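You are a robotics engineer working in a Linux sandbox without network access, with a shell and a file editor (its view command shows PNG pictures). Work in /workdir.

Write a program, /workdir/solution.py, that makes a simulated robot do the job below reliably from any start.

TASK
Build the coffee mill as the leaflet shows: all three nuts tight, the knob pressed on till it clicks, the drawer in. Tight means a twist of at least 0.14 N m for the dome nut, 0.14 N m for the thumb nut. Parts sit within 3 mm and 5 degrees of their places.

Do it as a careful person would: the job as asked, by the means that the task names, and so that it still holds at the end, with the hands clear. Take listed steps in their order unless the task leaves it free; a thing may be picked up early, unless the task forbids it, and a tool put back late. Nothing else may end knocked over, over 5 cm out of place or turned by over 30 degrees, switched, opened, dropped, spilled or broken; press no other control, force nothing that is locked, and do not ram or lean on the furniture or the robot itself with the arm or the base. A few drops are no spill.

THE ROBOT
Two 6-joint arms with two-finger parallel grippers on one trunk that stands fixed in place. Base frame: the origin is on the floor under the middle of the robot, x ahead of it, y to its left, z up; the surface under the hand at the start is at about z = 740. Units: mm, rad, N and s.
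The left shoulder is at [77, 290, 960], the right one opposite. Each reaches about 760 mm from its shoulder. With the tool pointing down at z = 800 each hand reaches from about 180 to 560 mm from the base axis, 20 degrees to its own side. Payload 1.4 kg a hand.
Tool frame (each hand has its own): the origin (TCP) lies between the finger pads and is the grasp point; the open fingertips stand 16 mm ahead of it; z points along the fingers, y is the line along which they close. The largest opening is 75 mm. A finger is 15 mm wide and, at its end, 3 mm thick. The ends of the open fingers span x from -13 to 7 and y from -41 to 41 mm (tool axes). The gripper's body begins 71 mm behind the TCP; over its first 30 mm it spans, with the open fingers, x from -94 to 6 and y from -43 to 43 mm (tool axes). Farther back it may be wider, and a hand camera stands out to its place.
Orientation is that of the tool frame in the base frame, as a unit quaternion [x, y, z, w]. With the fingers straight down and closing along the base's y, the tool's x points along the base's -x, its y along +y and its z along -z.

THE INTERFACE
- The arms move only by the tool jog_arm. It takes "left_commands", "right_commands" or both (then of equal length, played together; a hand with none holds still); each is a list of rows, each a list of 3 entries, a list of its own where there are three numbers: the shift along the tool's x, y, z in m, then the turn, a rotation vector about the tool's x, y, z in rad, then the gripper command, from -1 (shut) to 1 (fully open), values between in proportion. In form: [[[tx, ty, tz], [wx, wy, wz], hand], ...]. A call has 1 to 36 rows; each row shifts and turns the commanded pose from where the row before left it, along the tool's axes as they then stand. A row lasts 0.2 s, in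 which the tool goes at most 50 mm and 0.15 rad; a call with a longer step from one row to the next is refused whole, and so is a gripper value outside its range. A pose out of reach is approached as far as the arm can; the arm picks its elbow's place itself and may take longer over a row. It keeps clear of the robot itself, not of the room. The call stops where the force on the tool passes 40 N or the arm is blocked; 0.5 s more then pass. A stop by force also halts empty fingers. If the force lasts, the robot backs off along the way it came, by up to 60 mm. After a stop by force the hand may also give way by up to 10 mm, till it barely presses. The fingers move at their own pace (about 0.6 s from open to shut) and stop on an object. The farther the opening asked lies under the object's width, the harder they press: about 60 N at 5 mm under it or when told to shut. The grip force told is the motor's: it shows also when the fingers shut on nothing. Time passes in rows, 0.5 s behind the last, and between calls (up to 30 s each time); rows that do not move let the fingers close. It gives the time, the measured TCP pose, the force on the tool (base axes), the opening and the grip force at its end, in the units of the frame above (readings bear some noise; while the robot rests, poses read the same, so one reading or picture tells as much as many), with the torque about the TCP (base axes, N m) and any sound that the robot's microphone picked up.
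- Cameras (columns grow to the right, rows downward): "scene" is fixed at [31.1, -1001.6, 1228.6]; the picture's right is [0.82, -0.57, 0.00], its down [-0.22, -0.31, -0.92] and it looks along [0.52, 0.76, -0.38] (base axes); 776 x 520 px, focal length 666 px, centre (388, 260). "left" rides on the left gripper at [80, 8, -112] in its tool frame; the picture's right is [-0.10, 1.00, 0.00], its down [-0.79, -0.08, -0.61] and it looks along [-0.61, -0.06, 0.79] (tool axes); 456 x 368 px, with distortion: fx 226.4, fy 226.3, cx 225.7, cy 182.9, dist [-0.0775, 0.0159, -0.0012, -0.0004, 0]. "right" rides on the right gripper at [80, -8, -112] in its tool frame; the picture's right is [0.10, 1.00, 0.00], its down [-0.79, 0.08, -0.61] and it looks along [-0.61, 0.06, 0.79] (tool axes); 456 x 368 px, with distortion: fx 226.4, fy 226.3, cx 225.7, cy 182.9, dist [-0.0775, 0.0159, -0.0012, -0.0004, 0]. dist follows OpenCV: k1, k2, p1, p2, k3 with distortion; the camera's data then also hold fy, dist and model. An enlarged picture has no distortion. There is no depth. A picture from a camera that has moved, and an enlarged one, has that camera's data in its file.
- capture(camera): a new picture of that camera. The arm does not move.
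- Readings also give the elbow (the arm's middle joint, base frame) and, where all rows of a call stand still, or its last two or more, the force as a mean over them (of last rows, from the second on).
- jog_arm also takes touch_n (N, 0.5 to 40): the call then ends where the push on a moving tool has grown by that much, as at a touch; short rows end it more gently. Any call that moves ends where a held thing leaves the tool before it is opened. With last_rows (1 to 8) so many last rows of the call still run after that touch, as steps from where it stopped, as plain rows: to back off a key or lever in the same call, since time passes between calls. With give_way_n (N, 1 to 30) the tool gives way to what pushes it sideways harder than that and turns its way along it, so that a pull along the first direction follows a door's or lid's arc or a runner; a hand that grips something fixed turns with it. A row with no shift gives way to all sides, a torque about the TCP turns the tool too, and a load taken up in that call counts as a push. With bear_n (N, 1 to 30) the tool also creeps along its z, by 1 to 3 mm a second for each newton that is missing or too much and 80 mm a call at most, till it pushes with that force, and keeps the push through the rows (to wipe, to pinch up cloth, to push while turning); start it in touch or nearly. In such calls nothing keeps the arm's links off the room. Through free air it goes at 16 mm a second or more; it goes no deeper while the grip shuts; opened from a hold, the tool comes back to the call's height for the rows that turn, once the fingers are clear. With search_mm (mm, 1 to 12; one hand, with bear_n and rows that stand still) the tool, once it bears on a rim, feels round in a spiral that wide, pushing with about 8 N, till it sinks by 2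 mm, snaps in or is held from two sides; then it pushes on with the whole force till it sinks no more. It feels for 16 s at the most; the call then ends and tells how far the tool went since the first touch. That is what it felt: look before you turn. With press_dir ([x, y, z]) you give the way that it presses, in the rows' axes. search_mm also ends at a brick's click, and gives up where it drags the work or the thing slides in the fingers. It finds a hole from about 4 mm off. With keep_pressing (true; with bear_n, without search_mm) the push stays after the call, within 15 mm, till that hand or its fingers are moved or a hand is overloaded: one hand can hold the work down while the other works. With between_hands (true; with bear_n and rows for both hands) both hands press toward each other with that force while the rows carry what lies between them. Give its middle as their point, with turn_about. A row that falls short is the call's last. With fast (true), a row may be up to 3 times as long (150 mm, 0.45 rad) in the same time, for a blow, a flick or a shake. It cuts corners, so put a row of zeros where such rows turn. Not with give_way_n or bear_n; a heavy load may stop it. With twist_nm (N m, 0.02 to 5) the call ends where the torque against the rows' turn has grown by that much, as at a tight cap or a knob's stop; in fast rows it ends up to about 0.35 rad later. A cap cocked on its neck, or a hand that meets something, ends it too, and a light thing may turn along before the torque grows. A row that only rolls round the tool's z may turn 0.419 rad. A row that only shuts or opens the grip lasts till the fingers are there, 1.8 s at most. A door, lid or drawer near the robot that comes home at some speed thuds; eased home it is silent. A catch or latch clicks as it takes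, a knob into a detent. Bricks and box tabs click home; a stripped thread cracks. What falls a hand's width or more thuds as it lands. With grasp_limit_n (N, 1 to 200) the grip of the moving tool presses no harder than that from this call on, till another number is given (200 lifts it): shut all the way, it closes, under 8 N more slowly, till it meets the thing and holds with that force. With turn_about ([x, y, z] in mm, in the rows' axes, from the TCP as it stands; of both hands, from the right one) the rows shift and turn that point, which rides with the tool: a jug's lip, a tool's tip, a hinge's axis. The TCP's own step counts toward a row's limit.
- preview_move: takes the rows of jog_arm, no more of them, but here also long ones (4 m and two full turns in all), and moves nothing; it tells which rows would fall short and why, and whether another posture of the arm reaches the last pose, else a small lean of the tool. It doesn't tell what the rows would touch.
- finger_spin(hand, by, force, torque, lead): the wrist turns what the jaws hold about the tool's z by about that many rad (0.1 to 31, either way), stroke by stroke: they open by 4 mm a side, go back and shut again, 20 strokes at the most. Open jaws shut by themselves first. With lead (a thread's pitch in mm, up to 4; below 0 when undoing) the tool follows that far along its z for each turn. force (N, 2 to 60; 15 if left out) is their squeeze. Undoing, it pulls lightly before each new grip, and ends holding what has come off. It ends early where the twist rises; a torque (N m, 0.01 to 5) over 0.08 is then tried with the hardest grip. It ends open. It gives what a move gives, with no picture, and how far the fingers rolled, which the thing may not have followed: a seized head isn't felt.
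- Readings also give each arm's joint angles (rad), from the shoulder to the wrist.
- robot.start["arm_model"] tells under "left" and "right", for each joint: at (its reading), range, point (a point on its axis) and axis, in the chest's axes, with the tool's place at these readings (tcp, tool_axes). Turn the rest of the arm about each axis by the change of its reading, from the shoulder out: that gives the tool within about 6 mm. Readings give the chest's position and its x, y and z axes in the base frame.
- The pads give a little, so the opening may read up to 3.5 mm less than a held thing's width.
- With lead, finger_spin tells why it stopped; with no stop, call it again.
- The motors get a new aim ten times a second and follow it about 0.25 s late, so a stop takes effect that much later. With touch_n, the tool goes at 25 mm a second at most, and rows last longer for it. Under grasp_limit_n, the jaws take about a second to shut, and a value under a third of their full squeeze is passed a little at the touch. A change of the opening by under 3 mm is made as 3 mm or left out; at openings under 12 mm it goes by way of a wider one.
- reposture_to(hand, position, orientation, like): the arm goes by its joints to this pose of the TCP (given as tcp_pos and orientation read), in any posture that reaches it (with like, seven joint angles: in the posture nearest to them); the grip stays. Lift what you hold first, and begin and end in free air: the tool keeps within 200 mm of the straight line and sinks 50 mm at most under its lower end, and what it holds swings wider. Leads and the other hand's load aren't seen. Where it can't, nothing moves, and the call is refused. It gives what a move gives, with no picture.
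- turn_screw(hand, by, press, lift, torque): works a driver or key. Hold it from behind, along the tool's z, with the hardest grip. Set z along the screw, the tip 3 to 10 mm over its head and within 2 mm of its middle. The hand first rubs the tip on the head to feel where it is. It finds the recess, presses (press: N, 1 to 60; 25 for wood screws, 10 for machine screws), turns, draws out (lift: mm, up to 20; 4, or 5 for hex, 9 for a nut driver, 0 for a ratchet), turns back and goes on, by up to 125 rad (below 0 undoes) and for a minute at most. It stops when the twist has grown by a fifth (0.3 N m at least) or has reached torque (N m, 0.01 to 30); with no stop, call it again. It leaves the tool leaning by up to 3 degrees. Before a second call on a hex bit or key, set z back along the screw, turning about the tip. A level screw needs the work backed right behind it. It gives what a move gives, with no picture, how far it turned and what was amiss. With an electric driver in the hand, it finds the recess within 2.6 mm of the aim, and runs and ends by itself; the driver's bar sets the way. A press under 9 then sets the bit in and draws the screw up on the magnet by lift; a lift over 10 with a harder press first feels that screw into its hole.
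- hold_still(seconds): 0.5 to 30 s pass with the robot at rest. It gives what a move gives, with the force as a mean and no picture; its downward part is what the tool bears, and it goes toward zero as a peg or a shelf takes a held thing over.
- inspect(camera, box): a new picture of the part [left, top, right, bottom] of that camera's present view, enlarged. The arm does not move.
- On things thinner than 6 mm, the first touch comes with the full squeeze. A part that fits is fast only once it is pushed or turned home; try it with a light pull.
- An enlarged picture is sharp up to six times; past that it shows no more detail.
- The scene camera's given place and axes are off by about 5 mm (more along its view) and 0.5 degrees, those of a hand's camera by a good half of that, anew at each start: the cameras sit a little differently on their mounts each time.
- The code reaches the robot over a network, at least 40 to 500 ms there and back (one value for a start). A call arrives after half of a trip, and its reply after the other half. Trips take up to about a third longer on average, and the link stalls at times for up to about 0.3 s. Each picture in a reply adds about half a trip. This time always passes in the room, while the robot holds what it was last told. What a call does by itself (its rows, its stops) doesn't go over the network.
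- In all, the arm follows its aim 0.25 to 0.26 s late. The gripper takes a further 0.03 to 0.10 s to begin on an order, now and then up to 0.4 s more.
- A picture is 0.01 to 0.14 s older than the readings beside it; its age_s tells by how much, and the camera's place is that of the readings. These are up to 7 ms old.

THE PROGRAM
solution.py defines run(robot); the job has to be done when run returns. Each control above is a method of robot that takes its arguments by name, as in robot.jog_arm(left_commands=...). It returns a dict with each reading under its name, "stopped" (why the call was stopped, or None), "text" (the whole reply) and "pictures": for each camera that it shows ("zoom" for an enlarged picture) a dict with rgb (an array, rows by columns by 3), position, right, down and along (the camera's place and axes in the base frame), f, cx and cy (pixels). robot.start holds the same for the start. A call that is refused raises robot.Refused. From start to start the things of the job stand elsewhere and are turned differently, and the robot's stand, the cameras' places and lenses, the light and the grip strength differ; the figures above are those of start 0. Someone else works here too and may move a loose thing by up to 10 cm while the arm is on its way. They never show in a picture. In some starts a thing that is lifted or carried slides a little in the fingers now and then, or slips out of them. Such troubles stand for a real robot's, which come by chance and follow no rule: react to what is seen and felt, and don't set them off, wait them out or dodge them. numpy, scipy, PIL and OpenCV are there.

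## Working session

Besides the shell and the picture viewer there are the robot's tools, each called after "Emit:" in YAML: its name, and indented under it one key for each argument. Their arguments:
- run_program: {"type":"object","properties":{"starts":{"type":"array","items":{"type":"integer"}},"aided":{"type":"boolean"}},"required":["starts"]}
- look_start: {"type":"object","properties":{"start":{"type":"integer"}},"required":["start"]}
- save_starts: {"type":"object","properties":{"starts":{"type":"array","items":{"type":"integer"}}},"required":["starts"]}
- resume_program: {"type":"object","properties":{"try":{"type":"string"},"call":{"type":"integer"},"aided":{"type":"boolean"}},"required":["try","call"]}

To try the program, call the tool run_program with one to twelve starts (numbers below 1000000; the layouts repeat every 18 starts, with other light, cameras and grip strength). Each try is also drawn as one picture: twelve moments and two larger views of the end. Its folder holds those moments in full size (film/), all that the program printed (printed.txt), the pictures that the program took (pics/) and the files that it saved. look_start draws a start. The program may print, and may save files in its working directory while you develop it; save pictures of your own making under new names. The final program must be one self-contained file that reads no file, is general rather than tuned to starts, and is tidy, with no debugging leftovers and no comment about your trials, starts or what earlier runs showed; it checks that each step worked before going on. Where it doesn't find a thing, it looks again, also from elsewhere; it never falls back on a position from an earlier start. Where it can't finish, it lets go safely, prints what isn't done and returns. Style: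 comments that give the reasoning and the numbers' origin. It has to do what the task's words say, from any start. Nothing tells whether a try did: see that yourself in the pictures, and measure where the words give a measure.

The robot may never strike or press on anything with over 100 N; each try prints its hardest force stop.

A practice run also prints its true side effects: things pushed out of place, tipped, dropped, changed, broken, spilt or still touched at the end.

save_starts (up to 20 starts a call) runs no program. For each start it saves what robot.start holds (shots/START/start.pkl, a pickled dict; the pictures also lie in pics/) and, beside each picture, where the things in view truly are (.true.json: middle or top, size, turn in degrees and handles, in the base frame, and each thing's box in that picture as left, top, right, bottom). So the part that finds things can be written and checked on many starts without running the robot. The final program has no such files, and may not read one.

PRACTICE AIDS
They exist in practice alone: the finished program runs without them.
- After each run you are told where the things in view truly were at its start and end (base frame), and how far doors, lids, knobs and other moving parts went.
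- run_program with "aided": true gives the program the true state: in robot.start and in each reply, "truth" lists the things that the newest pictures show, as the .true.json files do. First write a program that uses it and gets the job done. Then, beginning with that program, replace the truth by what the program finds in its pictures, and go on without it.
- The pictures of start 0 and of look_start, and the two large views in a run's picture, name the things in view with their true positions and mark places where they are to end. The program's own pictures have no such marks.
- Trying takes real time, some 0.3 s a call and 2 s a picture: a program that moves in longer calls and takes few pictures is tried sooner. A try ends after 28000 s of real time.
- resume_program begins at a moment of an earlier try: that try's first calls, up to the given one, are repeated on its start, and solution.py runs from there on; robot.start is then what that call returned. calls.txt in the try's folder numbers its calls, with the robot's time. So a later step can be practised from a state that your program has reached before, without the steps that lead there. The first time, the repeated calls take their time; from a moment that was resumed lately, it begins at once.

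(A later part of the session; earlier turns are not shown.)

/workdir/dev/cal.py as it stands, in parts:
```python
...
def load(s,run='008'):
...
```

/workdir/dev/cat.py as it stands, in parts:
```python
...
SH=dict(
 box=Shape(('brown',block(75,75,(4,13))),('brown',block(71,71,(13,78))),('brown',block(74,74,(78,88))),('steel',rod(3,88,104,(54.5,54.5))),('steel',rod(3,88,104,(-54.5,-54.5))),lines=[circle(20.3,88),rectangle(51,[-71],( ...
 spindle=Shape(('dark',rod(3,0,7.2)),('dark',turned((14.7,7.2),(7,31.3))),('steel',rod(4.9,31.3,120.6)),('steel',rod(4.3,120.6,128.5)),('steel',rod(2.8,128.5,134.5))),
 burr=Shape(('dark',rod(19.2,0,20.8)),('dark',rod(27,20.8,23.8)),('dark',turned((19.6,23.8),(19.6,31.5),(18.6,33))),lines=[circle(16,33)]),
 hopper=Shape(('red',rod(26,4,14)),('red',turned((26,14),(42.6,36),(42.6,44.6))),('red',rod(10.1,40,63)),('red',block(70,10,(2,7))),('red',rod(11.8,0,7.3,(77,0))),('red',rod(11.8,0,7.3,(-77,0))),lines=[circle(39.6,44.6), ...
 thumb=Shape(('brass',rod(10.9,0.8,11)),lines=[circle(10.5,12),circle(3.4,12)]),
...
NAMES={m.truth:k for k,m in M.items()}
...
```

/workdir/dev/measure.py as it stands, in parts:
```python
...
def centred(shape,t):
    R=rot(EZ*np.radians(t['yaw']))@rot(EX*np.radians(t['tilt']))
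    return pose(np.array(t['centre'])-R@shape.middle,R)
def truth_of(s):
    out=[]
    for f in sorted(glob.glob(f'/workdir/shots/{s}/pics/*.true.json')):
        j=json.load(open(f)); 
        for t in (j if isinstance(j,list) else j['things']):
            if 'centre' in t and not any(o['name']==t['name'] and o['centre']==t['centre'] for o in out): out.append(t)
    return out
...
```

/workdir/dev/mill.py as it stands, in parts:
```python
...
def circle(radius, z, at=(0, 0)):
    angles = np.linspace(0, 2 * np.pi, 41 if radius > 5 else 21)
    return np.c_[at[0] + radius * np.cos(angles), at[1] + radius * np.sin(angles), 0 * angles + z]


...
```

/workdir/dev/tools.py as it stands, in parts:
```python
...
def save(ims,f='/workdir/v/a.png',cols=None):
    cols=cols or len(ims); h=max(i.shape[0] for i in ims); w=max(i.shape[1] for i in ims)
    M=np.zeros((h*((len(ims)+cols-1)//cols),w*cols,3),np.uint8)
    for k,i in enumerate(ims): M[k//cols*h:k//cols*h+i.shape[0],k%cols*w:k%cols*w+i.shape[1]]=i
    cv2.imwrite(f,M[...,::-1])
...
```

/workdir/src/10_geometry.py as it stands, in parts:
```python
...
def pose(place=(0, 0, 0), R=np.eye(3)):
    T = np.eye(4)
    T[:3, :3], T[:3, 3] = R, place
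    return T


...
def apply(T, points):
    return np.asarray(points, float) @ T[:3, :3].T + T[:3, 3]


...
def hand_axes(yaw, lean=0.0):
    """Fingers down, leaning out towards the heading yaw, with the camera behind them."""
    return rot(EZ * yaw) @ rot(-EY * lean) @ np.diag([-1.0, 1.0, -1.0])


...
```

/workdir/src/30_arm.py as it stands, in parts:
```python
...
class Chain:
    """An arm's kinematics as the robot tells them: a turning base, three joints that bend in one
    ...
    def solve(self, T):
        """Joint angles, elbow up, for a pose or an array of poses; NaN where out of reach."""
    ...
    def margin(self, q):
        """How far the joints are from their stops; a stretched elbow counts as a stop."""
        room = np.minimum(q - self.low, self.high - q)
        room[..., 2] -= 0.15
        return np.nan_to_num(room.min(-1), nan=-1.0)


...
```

```bash
cd /workdir; cat dev/build.py dev/rec.py dev/e2.py dev/tools.py dev/cal.py dev/cat.py dev/anchor.py dev/mont.py
```

```text
"""build.py [dev files...]: concatenate src into solution.py (+ dev additions) and dev/mill.py"""
import glob,sys
core=''.join(open(f).read() for f in sorted(glob.glob('/workdir/src/*.py')))
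open('/workdir/dev/mill.py','w').write(core)
open('/workdir/solution.py','w').write(core+''.join('\n\n'+open(f).read() for f in sys.argv[1:]))
# ---- development only ----
import pickle, time as _time, sys as _sys
np.set_printoptions(precision=2, suppress=True, linewidth=200)
_OUT = None
def dbg(*a):
    global _OUT
    if _OUT is None: _OUT = open('out.txt', 'w')
    print(*a, file=_OUT, flush=True)
_KEYS = ('time', 'chest', 'tcp_pos', 'orientation', 'wrist_', 'grip_width', 'grasp_force', 'joint angles', 'elbow', 'mean force', 'joints allow')
def extra(r):
    return ' | '.join(l for l in r['text'].split('\n') if not any(k in l[:28] for k in _KEYS))
class Recorder:
    def __init__(s, robot):
        s.robot = robot; s.start = robot.start; s.Refused = robot.Refused; s.n = 0; s.log = []; s.t = 0
    def __getattr__(s, name):
        f = getattr(s.robot, name)
        def call(**k):
            s.n += 1
            r = f(**k)
            s.t = r.get('time', s.t)
            s.log.append((s.n, name, k, {a: b for a, b in r.items() if a != 'pictures'}))
            return r
        return call
def strip(v):
    import copy
    v = copy.copy(v); v.cache = {}
    return dict(v.__dict__)
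def hand_mask(view, arm): return view.blind
PARK = np.array([-1.3, 0.1, 1.6, 1.4, 1.57, 0])
SURVEY = [(-0.8, 0.05, 1.7, 1.45, 1.57, 0.2), (-0.6, 0.65, 1.1, 1.25, 1.45, 0.6), (0, 0.75, 0.95, 1.25, 1.7, -0.5), (0.45, 0.7, 1.0, 1.25, 1.57, 0.2), (0.9, 0.25, 1.6, 1.4, 1.4, 0.4), (0.3, 0.0, 1.75, 1.45, 1.7, -0.6), (0.1, 0.4, 1.4, 1.35, 1.57, 1.4)]
def run(robot):
    robot = Recorder(robot); truth = robot.start['truth']
    arms = {s: Arm(robot, s) for s in ('left', 'right')}; eyes = Eyes(robot); saved = []
    try:
        for a in arms.values(): a.follow(a.sweep_to([PARK]))
        eyes.scene = View(robot.capture(camera='scene')['pictures']['scene']); saved.append(('scene', strip(eyes.scene), None))
        for t in eyes.scene_tiles(): saved.append(('tile', strip(t), None))
        for a, sg in ((arms['left'], 1), (arms['right'], -1)):
            for k, q in enumerate(SURVEY):
                a.follow(a.sweep_to([np.array(q)]))
                v = View(robot.capture(camera=a.side)['pictures'][a.side]); v.T = a.T @ a.mount
                saved.append((a.side, strip(v), (a.told, a.q, a.slack, a.width)))
                if k == 5:
                    z = eyes.enlarged(a.side, v, apply(a.T, [[0, 45, 10], [0, -45, 10]]), 10); saved.append((a.side + '_fingers', strip(z), (a.told, a.q, a.slack, a.width)))
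                    a.opening = 25; a.play([a.command] * 5, free=False)
                    v = View(robot.capture(camera=a.side)['pictures'][a.side]); v.T = a.T @ a.mount
                    saved.append((a.side + '_narrow_wide', strip(v), (a.told, a.q, a.slack, a.width)))
                    z = eyes.enlarged(a.side, v, apply(a.T, [[0, 20, 10], [0, -20, 10]]), 10); saved.append((a.side + '_narrow', strip(z), (a.told, a.q, a.slack, a.width)))
                    a.opening = 75
            a.follow(a.sweep_to([PARK]))
    finally:
        pickle.dump((saved, robot.log, truth, {k: v for k, v in robot.start.items() if k != 'pictures'}), open('log.pkl', 'wb'))
import sys,pickle
sys.path.insert(0,'/workdir/dev')
from mill import *
from mont import montage
np.set_printoptions(precision=2,suppress=True,linewidth=200)
def unstrip(d):
    v=View.__new__(View); v.__dict__.update(d); v.cache={}; return v
def rectify(v,T,origin,u,w,ur,wr,scale=3,gamma=1,step=10):
    """picture laid on the plane origin+a*u+b*w of frame T, with a grid"""
    a=np.arange(ur[0],ur[1],1/scale); b=np.arange(wr[0],wr[1],1/scale)
    P=np.array(origin,float)+a[None,:,None]*np.array(u)+b[:,None,None]*np.array(w)
    px=v.project(apply(T,P)).astype(np.float32)
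    im=cv2.remap(v.rgb,px,None,cv2.INTER_CUBIC); im=(255*(im/255.)**gamma).astype(np.uint8); o=im.copy()
    for k in range(int(np.ceil(ur[0]/step))*step,int(ur[1]),step):
        x=int(round((k-ur[0])*scale)); cv2.line(o,(x,0),(x,im.shape[0]),(255,0,0) if k%(5*step)==0 else (0,255,255),1)
    for k in range(int(np.ceil(wr[0]/step))*step,int(wr[1]),step):
        y=int(round((k-wr[0])*scale)); cv2.line(o,(0,y),(im.shape[1],y),(255,0,0) if k%(5*step)==0 else (0,255,255),1)
    im=cv2.addWeighted(im,0.75,o,0.25,0)
    for k in range(int(np.ceil(ur[0]/step/5))*step*5,int(ur[1]),step*5): cv2.putText(im,str(k),(int((k-ur[0])*scale)+2,12),0,0.4,(255,255,0))
    for k in range(int(np.ceil(wr[0]/step/5))*step*5,int(wr[1]),step*5): cv2.putText(im,str(k),(2,int((k-wr[0])*scale)-2),0,0.4,(255,255,0))
    return im
def save(ims,f='/workdir/v/a.png',cols=None):
    cols=cols or len(ims); h=max(i.shape[0] for i in ims); w=max(i.shape[1] for i in ims)
    M=np.zeros((h*((len(ims)+cols-1)//cols),w*cols,3),np.uint8)
    for k,i in enumerate(ims): M[k//cols*h:k//cols*h+i.shape[0],k%cols*w:k%cols*w+i.shape[1]]=i
    cv2.imwrite(f,M[...,::-1])
def overlay(v,items,scale=2,gamma=1,blockers=(),crop=None):
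    im=(255*(v.rgb/255.)**gamma).astype(np.uint8)
    im=cv2.resize(im,None,fx=scale,fy=scale,interpolation=cv2.INTER_CUBIC); allp=[]
    for sh,T in items:
        p,_=sh.outline(T,v,blockers,count=350)
        if len(p)==0: continue
        px=(v.project(apply(T,p))+0.5)*scale-0.5; allp.append(px)
        for x,y in np.rint(px).astype(int): im[max(y-1,0):y+1,max(x-1,0):x+1]=(0,255,0)
    if crop and allp:
        p=np.vstack(allp); a=np.maximum(p.min(0)-crop,0).astype(int); b=(p.max(0)+crop).astype(int); im=im[a[1]:b[1],a[0]:b[0]]
    return im
def truth_pose(t):
    R=rot(EZ*np.radians(t['yaw']))@rot(EX*np.radians(t['tilt']))
    return pose(np.array(t['centre'])-R@[0,0,t['size'][2]/2],R)
import sys,time; sys.path.insert(0,'/workdir/dev')
from measure import *
class FakeRobot: pass
def load(s,run='008'):
    saved,log,truth,st=pickle.load(open(f'/workdir/runs/{run}_start{s}/log.pkl','rb'))
    r=FakeRobot(); r.start=pickle.load(open(f'/workdir/shots/{s}/start.pkl','rb'))
    arms={k:Arm(r,k) for k in ('left','right')}; eyes=Eyes(r); eyes.scene=unstrip(saved[0][1])
    for side,a in arms.items():
        n,d,x=[e for e in saved if e[0]==side+'_fingers'][0]; v=unstrip(d); v.T=a.mount
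        T,sc=fit(fingertips(x[3]),np.eye(4),[v],np.diag([3,3,3,0,0,0.0]),9); a.mount=inv(T)@a.mount; assert sc>0.8,sc
    shots=[]
    for n,d,x in saved:
        if n in arms:
            v=unstrip(d); a=arms[n]; a.width=x[3]; a.q=x[1]; a.slack=x[2]; a.told=a.chain.forward(a.q); eyes.place(v,a,a.T); shots.append((a,v,x[1],x[2]))
    return eyes,[unstrip(d) for n,d,x in saved if n=='tile'],shots,truth_of(s)
if __name__=='__main__':
    for s in map(int,sys.argv[1:]):
        eyes,tiles,shots,truth=load(s); t0=time.time(); eyes.calibrate(tiles,shots)
        print('start',s,'time',round(time.time()-t0,1),change_between(eyes.scene.given,eyes.scene.T)*[1,1,1,57,57,57],[len(a.drift.samples) for a in (shots[0][0],shots[-1][0])])
        for v in [eyes.scene]+tiles+[x[1] for x in shots]: v.cache={}
        pickle.dump((eyes.scene.__dict__,[t.__dict__ for t in tiles],[(x[0].side,x[1].__dict__,x[0].chain.forward(x[2]),*x[2:],x[0].mount) for x in shots],truth),open(f'/workdir/v/cal{s}.pkl','wb'))
import sys; sys.path.insert(0,'/workdir/dev')
from measure import *
X90=rot(EX*np.pi/2)
SH=dict(
 box=Shape(('brown',block(75,75,(4,13))),('brown',block(71,71,(13,78))),('brown',block(74,74,(78,88))),('steel',rod(3,88,104,(54.5,54.5))),('steel',rod(3,88,104,(-54.5,-54.5))),lines=[circle(20.3,88),rectangle(51,[-71],(13.1,54.5))]),
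 spindle=Shape(('dark',rod(3,0,7.2)),('dark',turned((14.7,7.2),(7,31.3))),('steel',rod(4.9,31.3,120.6)),('steel',rod(4.3,120.6,128.5)),('steel',rod(2.8,128.5,134.5))),
 burr=Shape(('dark',rod(19.2,0,20.8)),('dark',rod(27,20.8,23.8)),('dark',turned((19.6,23.8),(19.6,31.5),(18.6,33))),lines=[circle(16,33)]),
 hopper=Shape(('red',rod(26,4,14)),('red',turned((26,14),(42.6,36),(42.6,44.6))),('red',rod(10.1,40,63)),('red',block(70,10,(2,7))),('red',rod(11.8,0,7.3,(77,0))),('red',rod(11.8,0,7.3,(-77,0))),lines=[circle(39.6,44.6),circle(5.5,63),circle(3.7,7.3,(77,0)),circle(3.7,7.3,(-77,0))]),
 thumb=Shape(('brass',rod(10.9,0.8,11)),lines=[circle(10.5,12),circle(3.4,12)]),
 lid=Shape(('brass',rod(44.1,0,1.7)),('brass',rod(15.5,5.7,16)),lines=[circle(10.6,16)]),
 sleeve=Shape(('black',rod(8.9,0,12)),lines=[circle(5.8,11.8)]),
 ring=Shape(('steel',rod(17.2,0.7,7.3)),lines=[circle(16.6,8),circle(5.65,7.3)]),
 crank=Shape(('black',block(10.9,10.9,(0,7.8))),('black',block((10.9,77),6,(1,7.2))),('black',rod(10.6,0,8.2,(85,0))),('steel',rod(2.9,8.2,24,(85,0))),lines=[rectangle(3.9,3.9,[7.8])]),
 dome=Shape(('steel',rod(10.9,0.8,9.6)),('steel',turned((9,11),(6.6,16),(1,18)))),
 knob=Shape(('wood',rod(9.1,0,18)),('wood',turned((9.1,18),(15,23),(15,33.5),(13,36.5),(6.5,39)))),
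 drawer=Shape(('wood',block(48,(0,116),(0,34))),('brown',block(55.5,(-8,0),(0,41))),('white',rod(8.7,18,28.5,(0,20))@X90.T),('white',rod(3.5,8,18,(0,20))@X90.T),lines=[rectangle(44,(4,112),[34])]),
 stand=Shape(('wood',rod(28,0,12)),lines=[circle(4,12)]))
NAMES={m.truth:k for k,m in M.items()}
def loadcal(s):
    scene,tiles,shots,truth=pickle.load(open(f'/workdir/v/cal{s}.pkl','rb'))
    return unstrip(scene),[unstrip(t) for t in tiles],[(x[0],unstrip(x[1]),*x[2:]) for x in shots],truth
from cat import *
out={}
for s in range(9):
    scene,tiles,shots,truth=loadcal(s); A=[];B=[];Z=[]
    for t in truth:
        n=NAMES.get(t['name'])
        if n not in('lid','burr','thumb','sleeve','hopper','ring'): continue
        sh=SH[n]; T=centred(sh,t); T[2,3]=740; c=np.array(t['centre'])
        g=scene.on_level(scene.project(c,scene.given),c[2]); T=shifted(T,g-c)
        vs=[x[1] for x in shots if x[1].shows(x[1].project(g),15) and norm(x[1].eye-g)<500]
        if not vs: continue
        best=max((fit(sh,shifted(T,(dx,dy,0)),vs[:3],np.diag([10,10,0,0,0,0.05]),7) for dx in(-20,-10,0,10,20) for dy in (-20,-10,0,10,20)),key=lambda e:e[1])
        if best[1]>0.55:
            T,_=fit(sh,best[0],vs,np.diag([10,10,3,0,0,0.05]),2); A.append(c[0]+1j*c[1]); B.append(T[0,3]+1j*T[1,3]); Z.append(T[2,3]-740)
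    A=np.array(A);B=np.array(B); k=np.linalg.lstsq(np.c_[A,np.ones(len(A))],B,rcond=None)[0]; out[s]=k
    print(s,len(A),'scale',round(abs(k[0]),4),'yaw',round(np.angle(k[0],True),2),'shift@450',np.round(k[0]*450+k[1]-450,1),'res',abs(k[0]*A+k[1]-B),'z',np.array(Z),flush=True)
pickle.dump(out,open('/workdir/v/anchor.pkl','wb'))
import sys
from PIL import Image, ImageDraw
def montage(files,out,cols=4,size=400,label=True):
    ims=[Image.open(f).convert('RGB') if isinstance(f,str) else Image.fromarray(f) for f in files]
    ims=[im.resize((int(im.width*size/max(im.size)),int(im.height*size/max(im.size))),Image.LANCZOS) for im in ims]
    w=max(i.width for i in ims); h=max(i.height for i in ims)
    rows=(len(ims)+cols-1)//cols
    M=Image.new('RGB',(w*cols,h*rows))
    for k,im in enumerate(ims):
        if label and isinstance(files[k],str): ImageDraw.Draw(im).text((3,3),files[k].split('/')[-1][:-4],fill=(255,255,0))
        M.paste(im,((k%cols)*w,(k//cols)*h))
    M.save(out)
if __name__=='__main__':
    montage(sys.argv[4:],sys.argv[1],int(sys.argv[2]),int(sys.argv[3]))
```

View /workdir/start0/pics/000_scene.png

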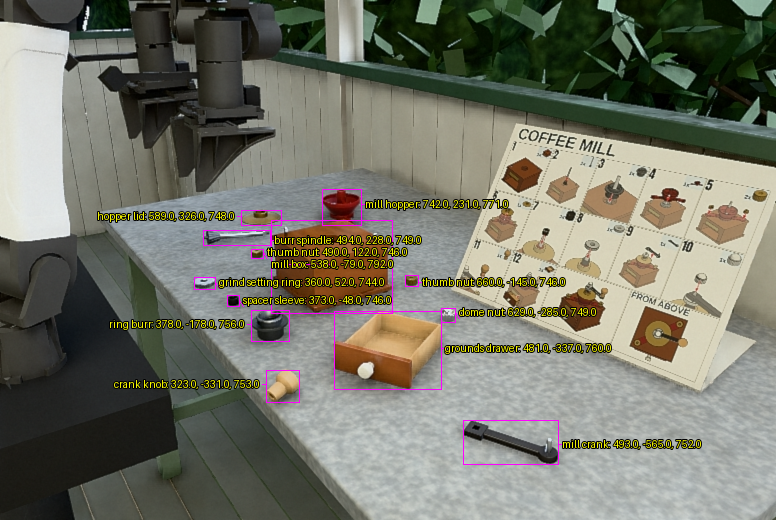

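```bash
cd /workdir; ls runs/003_start7/pics runs/007_start4/pics | head -80; cat runs/003_start7/calls.txt | head -30; sed -n 1,40p dev/measure.py | cut -c1-260; grep -n "def truth_of" -A12 dev/measure.py | cut -c1-220
```

```text
runs/003_start7/pics:
000_left.json
000_left.png
000_right.json
000_right.png
000_scene.json
000_scene.png
001_zoom.json
001_zoom.png
002_zoom.json
002_zoom.png
003_zoom.json
003_zoom.png
004_zoom.json
004_zoom.png
005_zoom.json
005_zoom.png
006_zoom.json
006_zoom.png
007_zoom.json
007_zoom.png
008_zoom.json
008_zoom.png
009_zoom.json
009_zoom.png
010_zoom.json
010_zoom.png
011_zoom.json
011_zoom.png
012_zoom.json
012_zoom.png
013_zoom.json
013_zoom.png

runs/007_start4/pics:
000_left.json
000_left.png
000_right.json
000_right.png
000_scene.json
000_scene.png
004_zoom.json
004_zoom.png
005_zoom.json
005_zoom.png
006_zoom.json
006_zoom.png
007_zoom.json
007_zoom.png
008_zoom.json
008_zoom.png
009_zoom.json
009_zoom.png
010_zoom.json
010_zoom.png
011_zoom.json
011_zoom.png
014_left.json
014_left.png
016_left.json
016_left.png
019_left.json
019_left.png
021_left.json
021_left.png
024_left.json
024_left.png
026_left.json
026_left.png
030_right.json
030_right.png
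033_right.json
033_right.png
036_right.json
036_right.png
038_right.json
038_right.png
041_right.json
041_right.png
043_right.json
1 0.1 s inspect
2 0.2 s inspect
3 0.4 s inspect
4 0.5 s inspect
5 0.7 s inspect
6 0.8 s inspect
7 1.0 s inspect
8 1.1 s inspect
9 1.3 s inspect
10 1.4 s inspect
11 1.6 s inspect
12 1.7 s inspect
13 1.9 s inspect
14 2.9 s jog_arm
import sys,json,glob; sys.path.insert(0,'/workdir/dev')
from tools import *
from types import SimpleNamespace as NS
M={}
def model(name,truth,**p):
    def deco(f): M[name]=NS(f=f,p=p,truth=truth); return f
    return deco
@model('burr','ring burr',r0=19.5,z1=20,z2=23,rf=27,r1=19.5,zt=33,ch=1.2,ri=16)
def _(p): return Shape((0,rod(p.r0,0,p.z1)),(0,rod(p.rf,p.z1,p.z2)),(0,turned((p.r1,p.z2),(p.r1,p.zt-p.ch),(p.r1-p.ch,p.zt))),lines=[circle(p.ri,p.zt)])
@model('lid','hopper lid',r=44,t=1.5,rh=15.5,zh=6,zt=16,ri=10.9)
def _(p): return Shape((0,rod(p.r,0,p.t)),(0,rod(p.rh,p.zh,p.zt)),lines=[circle(p.ri,p.zt)])
@model('sleeve','spacer sleeve',r=9,h=12,ri=6)
def _(p): return Shape((0,rod(p.r,0,p.h)),lines=[circle(p.ri,p.h)])
@model('ring','grind setting ring',r=16.4,h=8,ri=5.4,rt=15.6,h1=7.3)
def _(p): return Shape((0,rod(p.r,0,p.h1)),lines=[circle(p.ri,p.h),circle(p.rt,p.h)])
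@model('thumb','thumb nut',r=10.6,h=12,ri=3.3,rt=10,h1=11)
def _(p): return Shape((0,rod(p.r,0,p.h1)),lines=[circle(p.ri,p.h),circle(p.rt,p.h)])
@model('dome','dome nut',r=10.6,h1=9.3,r1=8.5,h2=11,r2=6,h3=16.5,h=18)
def _(p): return Shape((0,rod(p.r,0,p.h1)),(0,turned((p.r1,p.h2),(p.r2,p.h3),(1,p.h))))
@model('crank','mill crank',a=11,h=8,s=4,w=6,z0=1,z1=7,L=86,r=10,h2=8,rp=3,hp=24)
def _(p): return Shape((0,block(p.a,p.a,(0,p.h))),(0,block((p.a,p.L-8),p.w,(p.z0,p.z1))),(0,rod(p.r,0,p.h2,(p.L,0))),(0,rod(p.rp,p.h2,p.hp,(p.L,0))),lines=[rectangle(p.s,p.s,[p.h])])
@model('spindle','burr spindle',rp=3,z1=7,rc=14.7,z2=32,rc2=6.5,rs=5,z3=120,s=3.6,z4=128,rt=2.8,z5=135)
def _(p): return Shape((0,rod(p.rp,0,p.z1)),(0,turned((p.rc,p.z1),(p.rc2,p.z2))),(0,rod(p.rs,p.z2,p.z3)),(0,rod(p.s*1.2,p.z3,p.z4)),(0,rod(p.rt,p.z4,p.z5)))
@model('knob','crank knob',r0=9,z1=17,z2=23,r2=14,z3=30,r3=15,z4=36,r4=11,z5=39,r5=4)
def _(p): return Shape((0,rod(p.r0,0,p.z1)),(0,turned((p.r0,p.z1),(p.r2,p.z2),(p.r3,p.z3),(p.r4,p.z4),(p.r5,p.z5))))
@model('hopper','mill hopper',r0=28,h0=8,r1=26,z1=16,r=42.5,z2=38,z3=44,ri=40,rb=10,zb=63,bore=5.3,L=77.5,rp=11,t=6,w=9,hole=3.8)
def _(p): return Shape((0,rod(p.r0,0,p.h0)),(0,turned((p.r1,p.z1),(p.r,p.z2),(p.r,p.z3))),(0,rod(p.r1,p.h0,p.z1)),(0,rod(p.rb,p.z3-4,p.zb)),(0,block(p.L-6,p.w,(0,p.t))),(0,rod(p.rp,0,p.t,(p.L,0))),(0,rod(p.rp,0,p.t,(-p.L,0))),lines=[circle(p.ri,p.z3),circle(p.
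@model('box','mill box',a0=75,z0=3,z1=12,a=71,z2=76,a2=75,z3=86,hole=20.5,s=54.8,rs=3,zs=104,w=52,zo=52,zf=12.1)
def _(p): return Shape((0,block(p.a0,p.a0,(p.z0,p.z1))),(0,block(p.a,p.a,(p.z1,p.z2))),(0,block(p.a2,p.a2,(p.z2,p.z3))),(0,rod(p.rs,p.z3,p.zs,(p.s,p.s))),(0,rod(p.rs,p.z3,p.zs,(-p.s,-p.s))),lines=[circle(p.hole,p.z3),rectangle(p.w,[-p.a],(p.zf,p.zo))])
@model('drawer','grounds drawer',w=48,L=114,h=35,z0=0.1,W=56,t=8,H=41,wall=4,rk=9,k0=10,k1=22,zk=20,rn=4.5)
def _(p):
    X=rot(EX*np.pi/2)
    return Shape((0,block(p.w,(0,p.L),(p.z0,p.h))),(0,block(p.W,(-p.t,0),(0,p.H))),(0,rod(p.rk,p.t+p.k0,p.t+p.k1,(0,p.zk))@X.T),(0,rod(p.rn,p.t,p.t+p.k0,(0,p.zk))@X.T),lines=[rectangle(p.w-p.wall,(p.wall,p.L-p.wall),[p.h])])
def make(name,p=None): return M[name].f(NS(**(p or M[name].p)))
def centred(shape,t):
    R=rot(EZ*np.radians(t['yaw']))@rot(EX*np.radians(t['tilt']))
    return pose(np.array(t['centre'])-R@shape.middle,R)
def truth_of(s):
    out=[]
    for f in sorted(glob.glob(f'/workdir/shots/{s}/pics/*.true.json')):
38:def truth_of(s):
39-    out=[]
40-    for f in sorted(glob.glob(f'/workdir/shots/{s}/pics/*.true.json')):
41-        j=json.load(open(f)); 
42-        for t in (j if isinstance(j,list) else j['things']):
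43-            if 'centre' in t and not any(o['name']==t['name'] and o['centre']==t['centre'] for o in out): out.append(t)
44-    return out
45-def views_of(name):
46-    m=M[name]; sh=make(name); out=[]
47-    for s in (7,12,16):
48-        best={}
49-        for f in sorted(glob.glob(f'/workdir/runs/003_start{s}/pics/*zoom.png')):
50-            j=json.load(open(f[:-4]+'.json')); j['rgb']=cv2.imread(f)[...,::-1]; v=View(j)
```

```bash
cd /workdir; cat > /tmp/lay.py <<'E'
import sys; sys.path.insert(0,'/workdir/dev')
from cat import *
ims=[]
for s in range(18):
    tr=truth_of(s); im=np.full((330,480,3),235,np.uint8); sc=0.38
    def px(p): p=np.array(p); return np.c_[240-p[...,1].ravel()*sc, 325-p[...,0].ravel()*sc]
    for b in (300,-300):
        cv2.circle(im,tuple(px([60,b])[0].astype(int)),int(470*sc),(150,200,150),1); cv2.circle(im,tuple(px([60,b])[0].astype(int)),int(390*sc),(150,150,220),1);cv2.circle(im,tuple(px([60,b])[0].astype(int)),5,(0,0,0),-1)
    for t in tr:
        n=NAMES.get(t['name'])
        if n is None: print(t['name']); continue
        sh=SH[n]; T=centred(sh,t)
        for pa,so in zip(sh.paints,sh.solids):
            col=dict(brown=(140,70,30),steel=(120,130,160),dark=(60,60,60),red=(200,0,0),brass=(190,160,0),black=(0,0,0),wood=(220,170,110),white=(255,255,255))[pa]
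            cv2.fillConvexPoly(im,cv2.convexHull(np.rint(px(apply(T,so))).astype(np.int32)),col)
        if n=='box': cv2.line(im,*[tuple(p) for p in px(apply(T,[[0,0,0],[0,-90,0]])).astype(int)],(255,255,0),2)
    cv2.putText(im,f'{s} n={len(tr)}',(5,15),0,0.5,(0,0,0)); ims.append(im)
save(ims,cols=4)
E
python /tmp/lay.py
```

```text
(no output)
```

View /workdir/v/a.png

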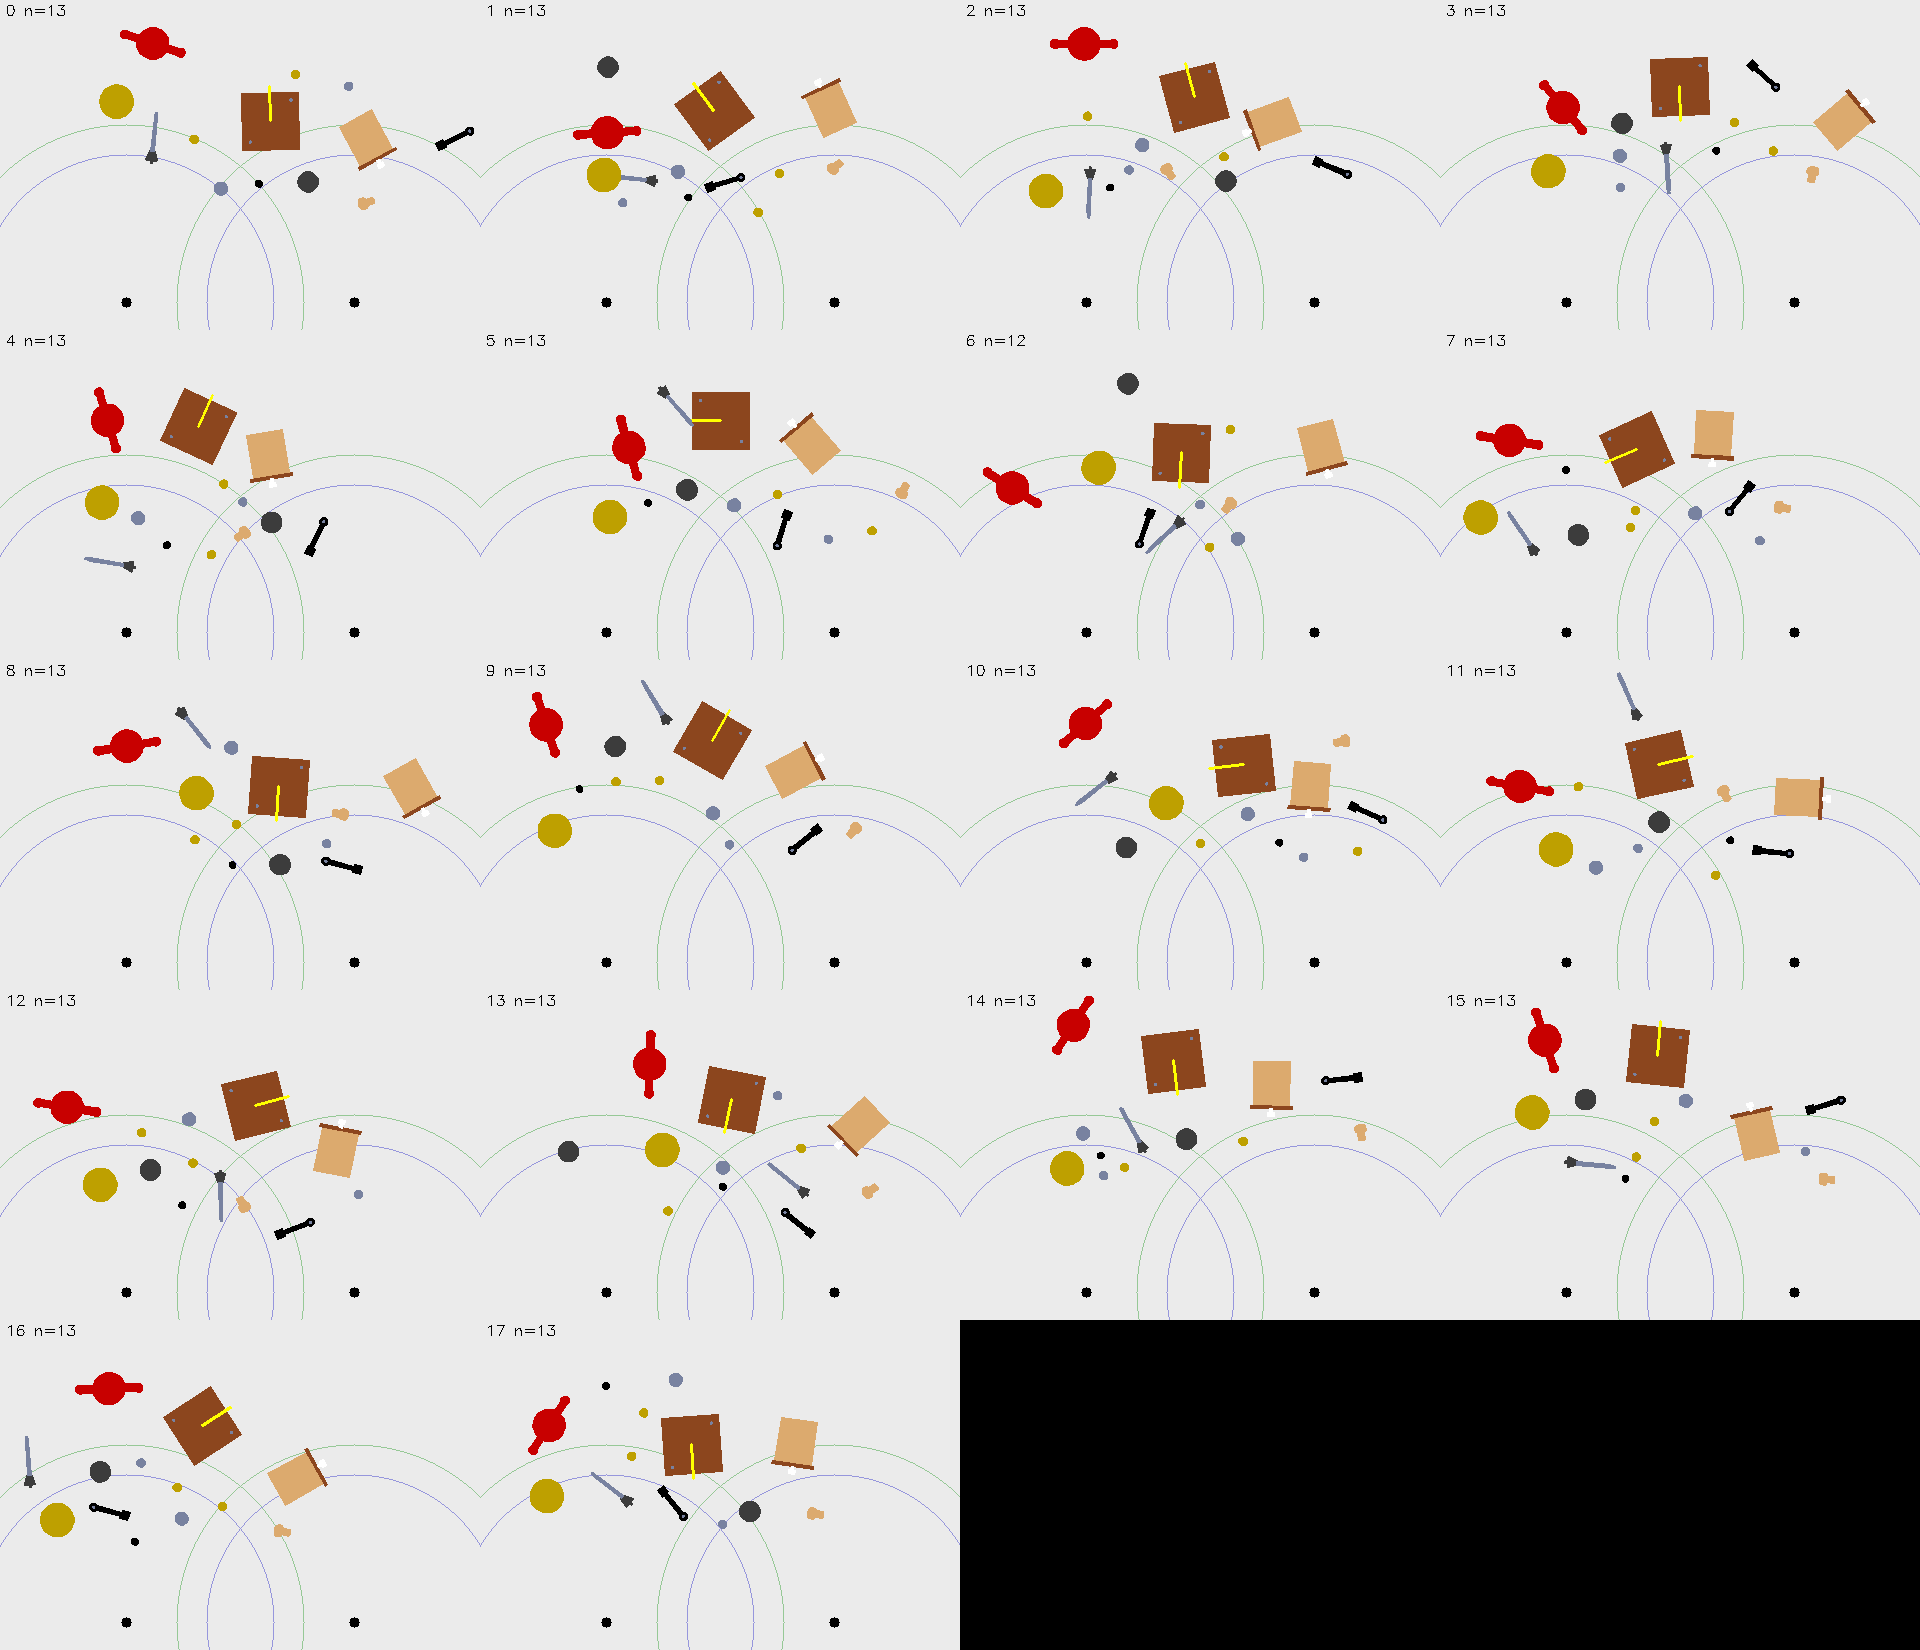

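```bash
cd /workdir; python dev/mont.py v/b.png 4 480 runs/003_start7/pics/0{01,02,03,04,05,06,07,08,09,10,11,12}_zoom.png; ls runs/003_start12/pics | head -3; cat runs/002_start0/calls.txt | head -30
```

```text
000_left.json
000_left.png
000_right.json
1 0.1 s inspect
2 0.4 s inspect
3 0.7 s inspect
4 0.9 s inspect
5 1.2 s inspect
6 1.5 s inspect
7 1.7 s inspect
8 2.0 s inspect
9 2.3 s inspect
10 2.5 s inspect
```

```bash
cd /workdir; ls runs/002_start0/pics | grep png; python dev/mont.py v/b.png 3 620 $(ls runs/002_start0/pics/*zoom.png | head -9)
```

```text
000_left.png
000_right.png
000_scene.png
001_zoom.png
002_zoom.png
003_zoom.png
004_zoom.png
005_zoom.png
006_zoom.png
007_zoom.png
008_zoom.png
009_zoom.png
010_zoom.png
```

View /workdir/v/b.png

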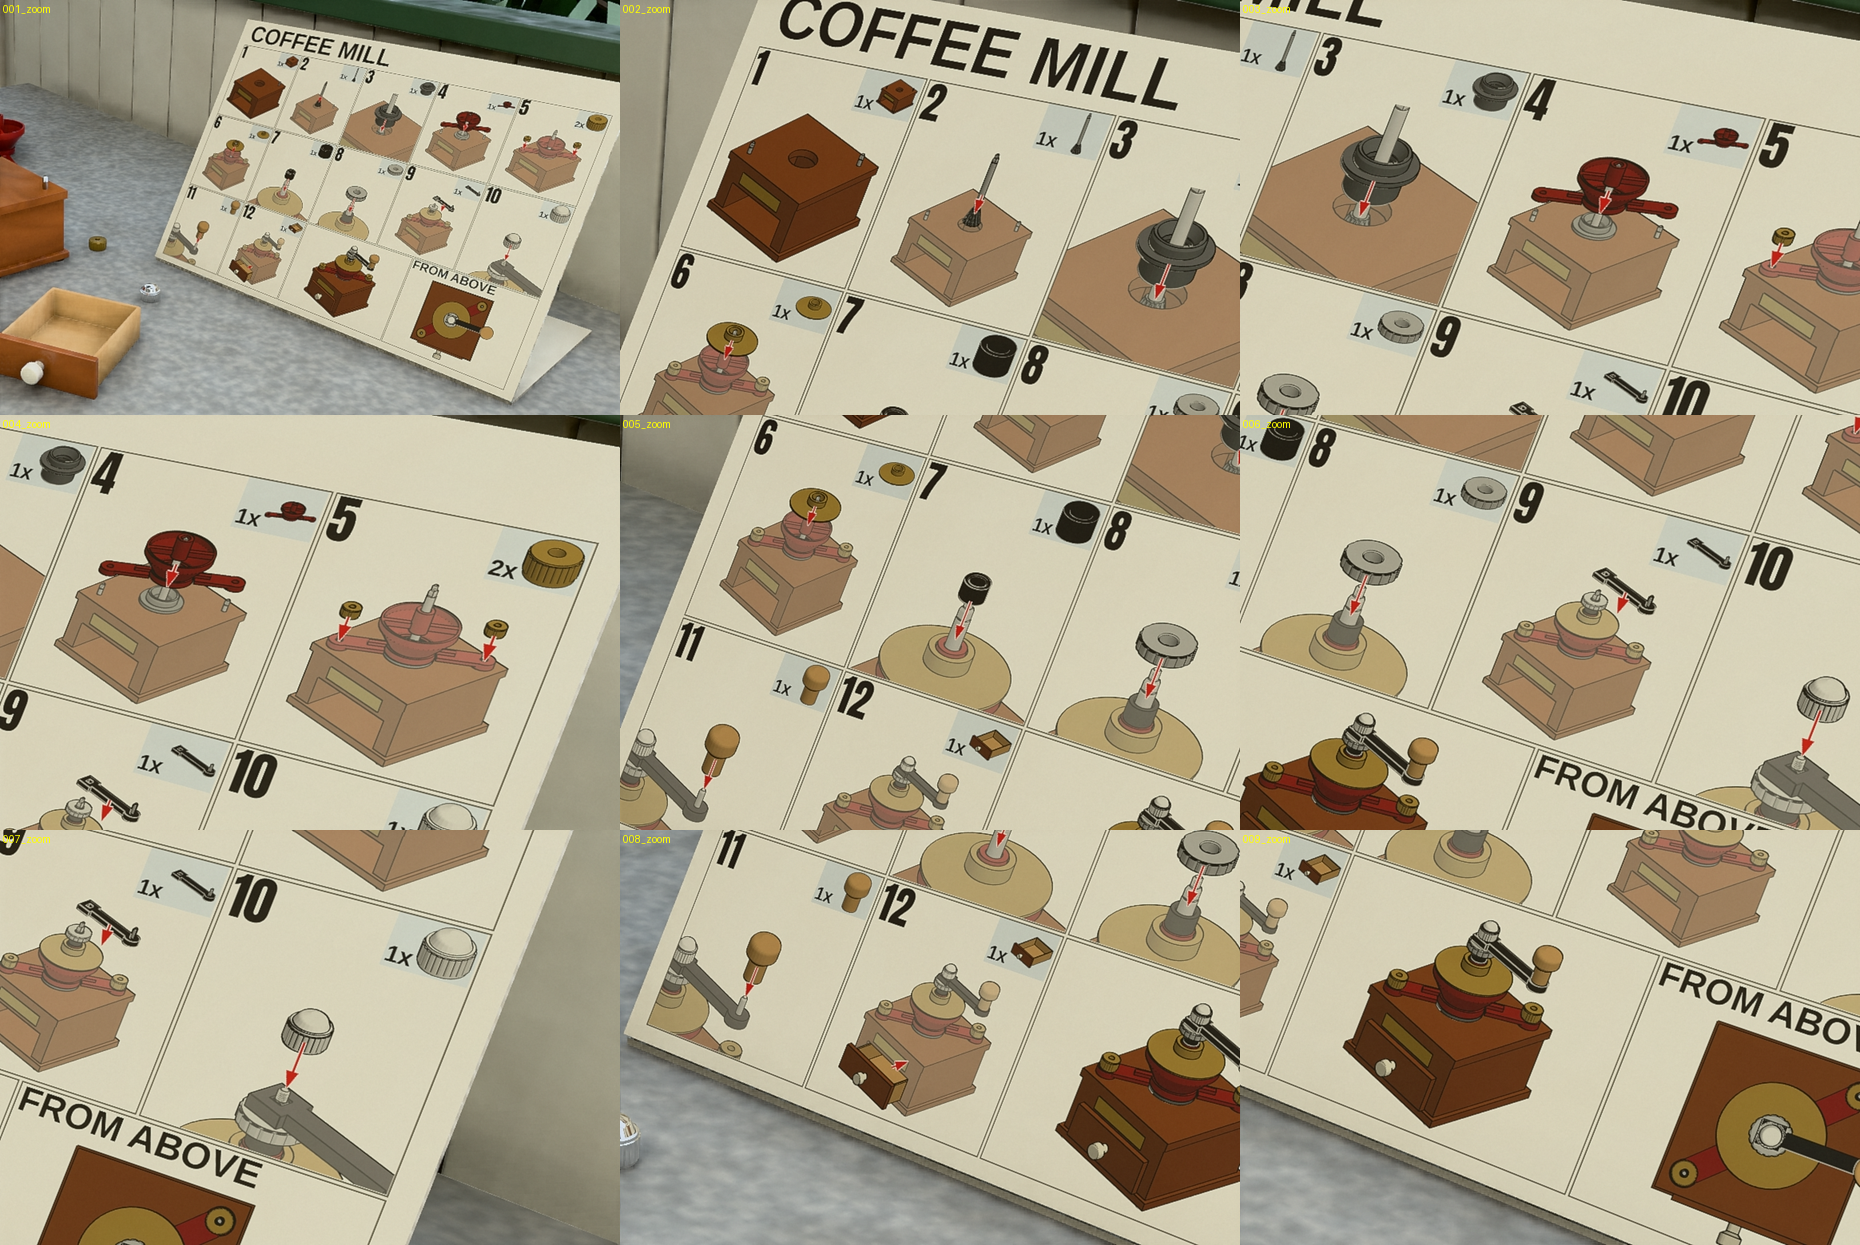

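```bash
cd /workdir; rm v/m_*.pkl; export OMP_NUM_THREADS=1 OPENBLAS_NUM_THREADS=1; cat > /tmp/reach.py <<'E'
import sys; sys.path.insert(0,'/workdir/dev')
from cat import *
st=pickle.load(open('/workdir/shots/0/start.pkl','rb')); c=Chain(st,'left')
print(c.low,c.high,c.base,c.shoulder,c.lengths,c.origin, c.wrist)
for z in (756,800,851,900,935,960,1000):
  for lean in (-15,0,10,20,30,45,60):
    out=[]
    for roll in (0,60,90,115):
        rs=np.arange(100,800,5); R=hand_axes(np.radians(roll),np.radians(lean))
        T=np.array([pose((60+r,300,z),R) for r in rs]); ok=c.margin(c.solve(T))>0.03
        out.append((rs[ok].min(),rs[ok].max()) if ok.any() else None)
    print(z,lean,' '.join('%3d-%3d'%o if o else '   -   ' for o in out),end=' | ')
  print()
E
python /tmp/reach.py; grep -n "" runs/009_start0/printed.txt | head -20; ls runs/009_start0
```

```text
[-2.58 -1.54  0.03 -1.54  0.03 -2.06] [3.02 2.06 3.05 1.54 3.11 2.06] [ 60.  299.9 919.1] [ 19.98 960.  ] [263.96 252.22  73.98] [ 0.   -0.    0.24 -0.24  1.57 -0.  ] [ -44.07    0.01 -166.31]
756 -15 100-425 100-475 110-525 165-570 | 756 0 105-490 120-510 140-530 160-550 | 756 10 145-530 145-530 145-530 145-535 | 756 20 190-575 165-550 140-530    -    | 756 30 230-615 175-570 125-525    -    | 756 45 290-670 175-600 250-515    -    | 756 60 330-720 175-620    -       -    | 
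800 -15 100-415 100-465 100-520 145-565 | 800 0 100-485 100-505 115-525 135-545 | 800 10 120-525 120-525 120-525 120-525 | 800 20 165-570 140-545 115-525    -    | 800 30 215-610 150-565 105-520    -    | 800 45 285-670 145-595 250-510    -    | 800 60 340-720 175-620    -       -    | 
851 -15 100-390 100-450 100-510 100-555 | 851 0 100-470 100-490 100-515 100-530 | 851 10 100-515 100-515 100-515 100-510 | 851 20 100-555 100-535 100-510    -    | 851 30 150-600 100-555 105-505    -    | 851 45 255-665 110-585 250-490    -    | 851 60 330-715 175-615    -       -    | 
900 -15 100-355 100-420 100-485 100-540 | 900 0 100-450 100-470 100-490 100-510 | 900 10 100-500 100-495 100-490 100-480 | 900 20 100-540 100-520 100-485    -    | 900 30 100-585 100-540 105-480    -    | 900 45 120-655 110-575 250-455    -    | 900 60 295-710 175-605    -       -    | 
935 -15 100-315 100-385 100-460 100-525 | 935 0 100-425 100-445 100-465 100-485 | 935 10 100-480 100-475 100-465 100-450 | 935 20 100-525 100-505 100-460    -    | 935 30 100-575 100-525 110-450    -    | 935 45 100-640 120-560 250-415    -    | 935 60 170-700 175-595    -       -    | 
960 -15 100-270 100-350 100-435 100-505 | 960 0 100-400 100-420 100-440 105-460 | 960 10 100-465 100-455 100-440 120-415 | 960 20 100-515 100-485 115-430    -    | 960 30 100-560 100-515 140-420    -    | 960 45 100-630 135-550 250-365    -    | 960 60 155-695 175-585    -       -    | 
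1000 -15    -       -    160-375 150-465 | 1000 0 110-340 125-360 145-380 165-400 | 1000 10 100-430 110-410 155-375 215-325 | 1000 20 100-490 115-450 180-365    -    | 1000 30 100-540 130-485 235-325    -    | 1000 45 100-615 160-525    -       -    | 1000 60 125-680 195-565    -       -    | 
calls.txt
film
film.png
log.pkl
pics
printed.txt
solution.py
```

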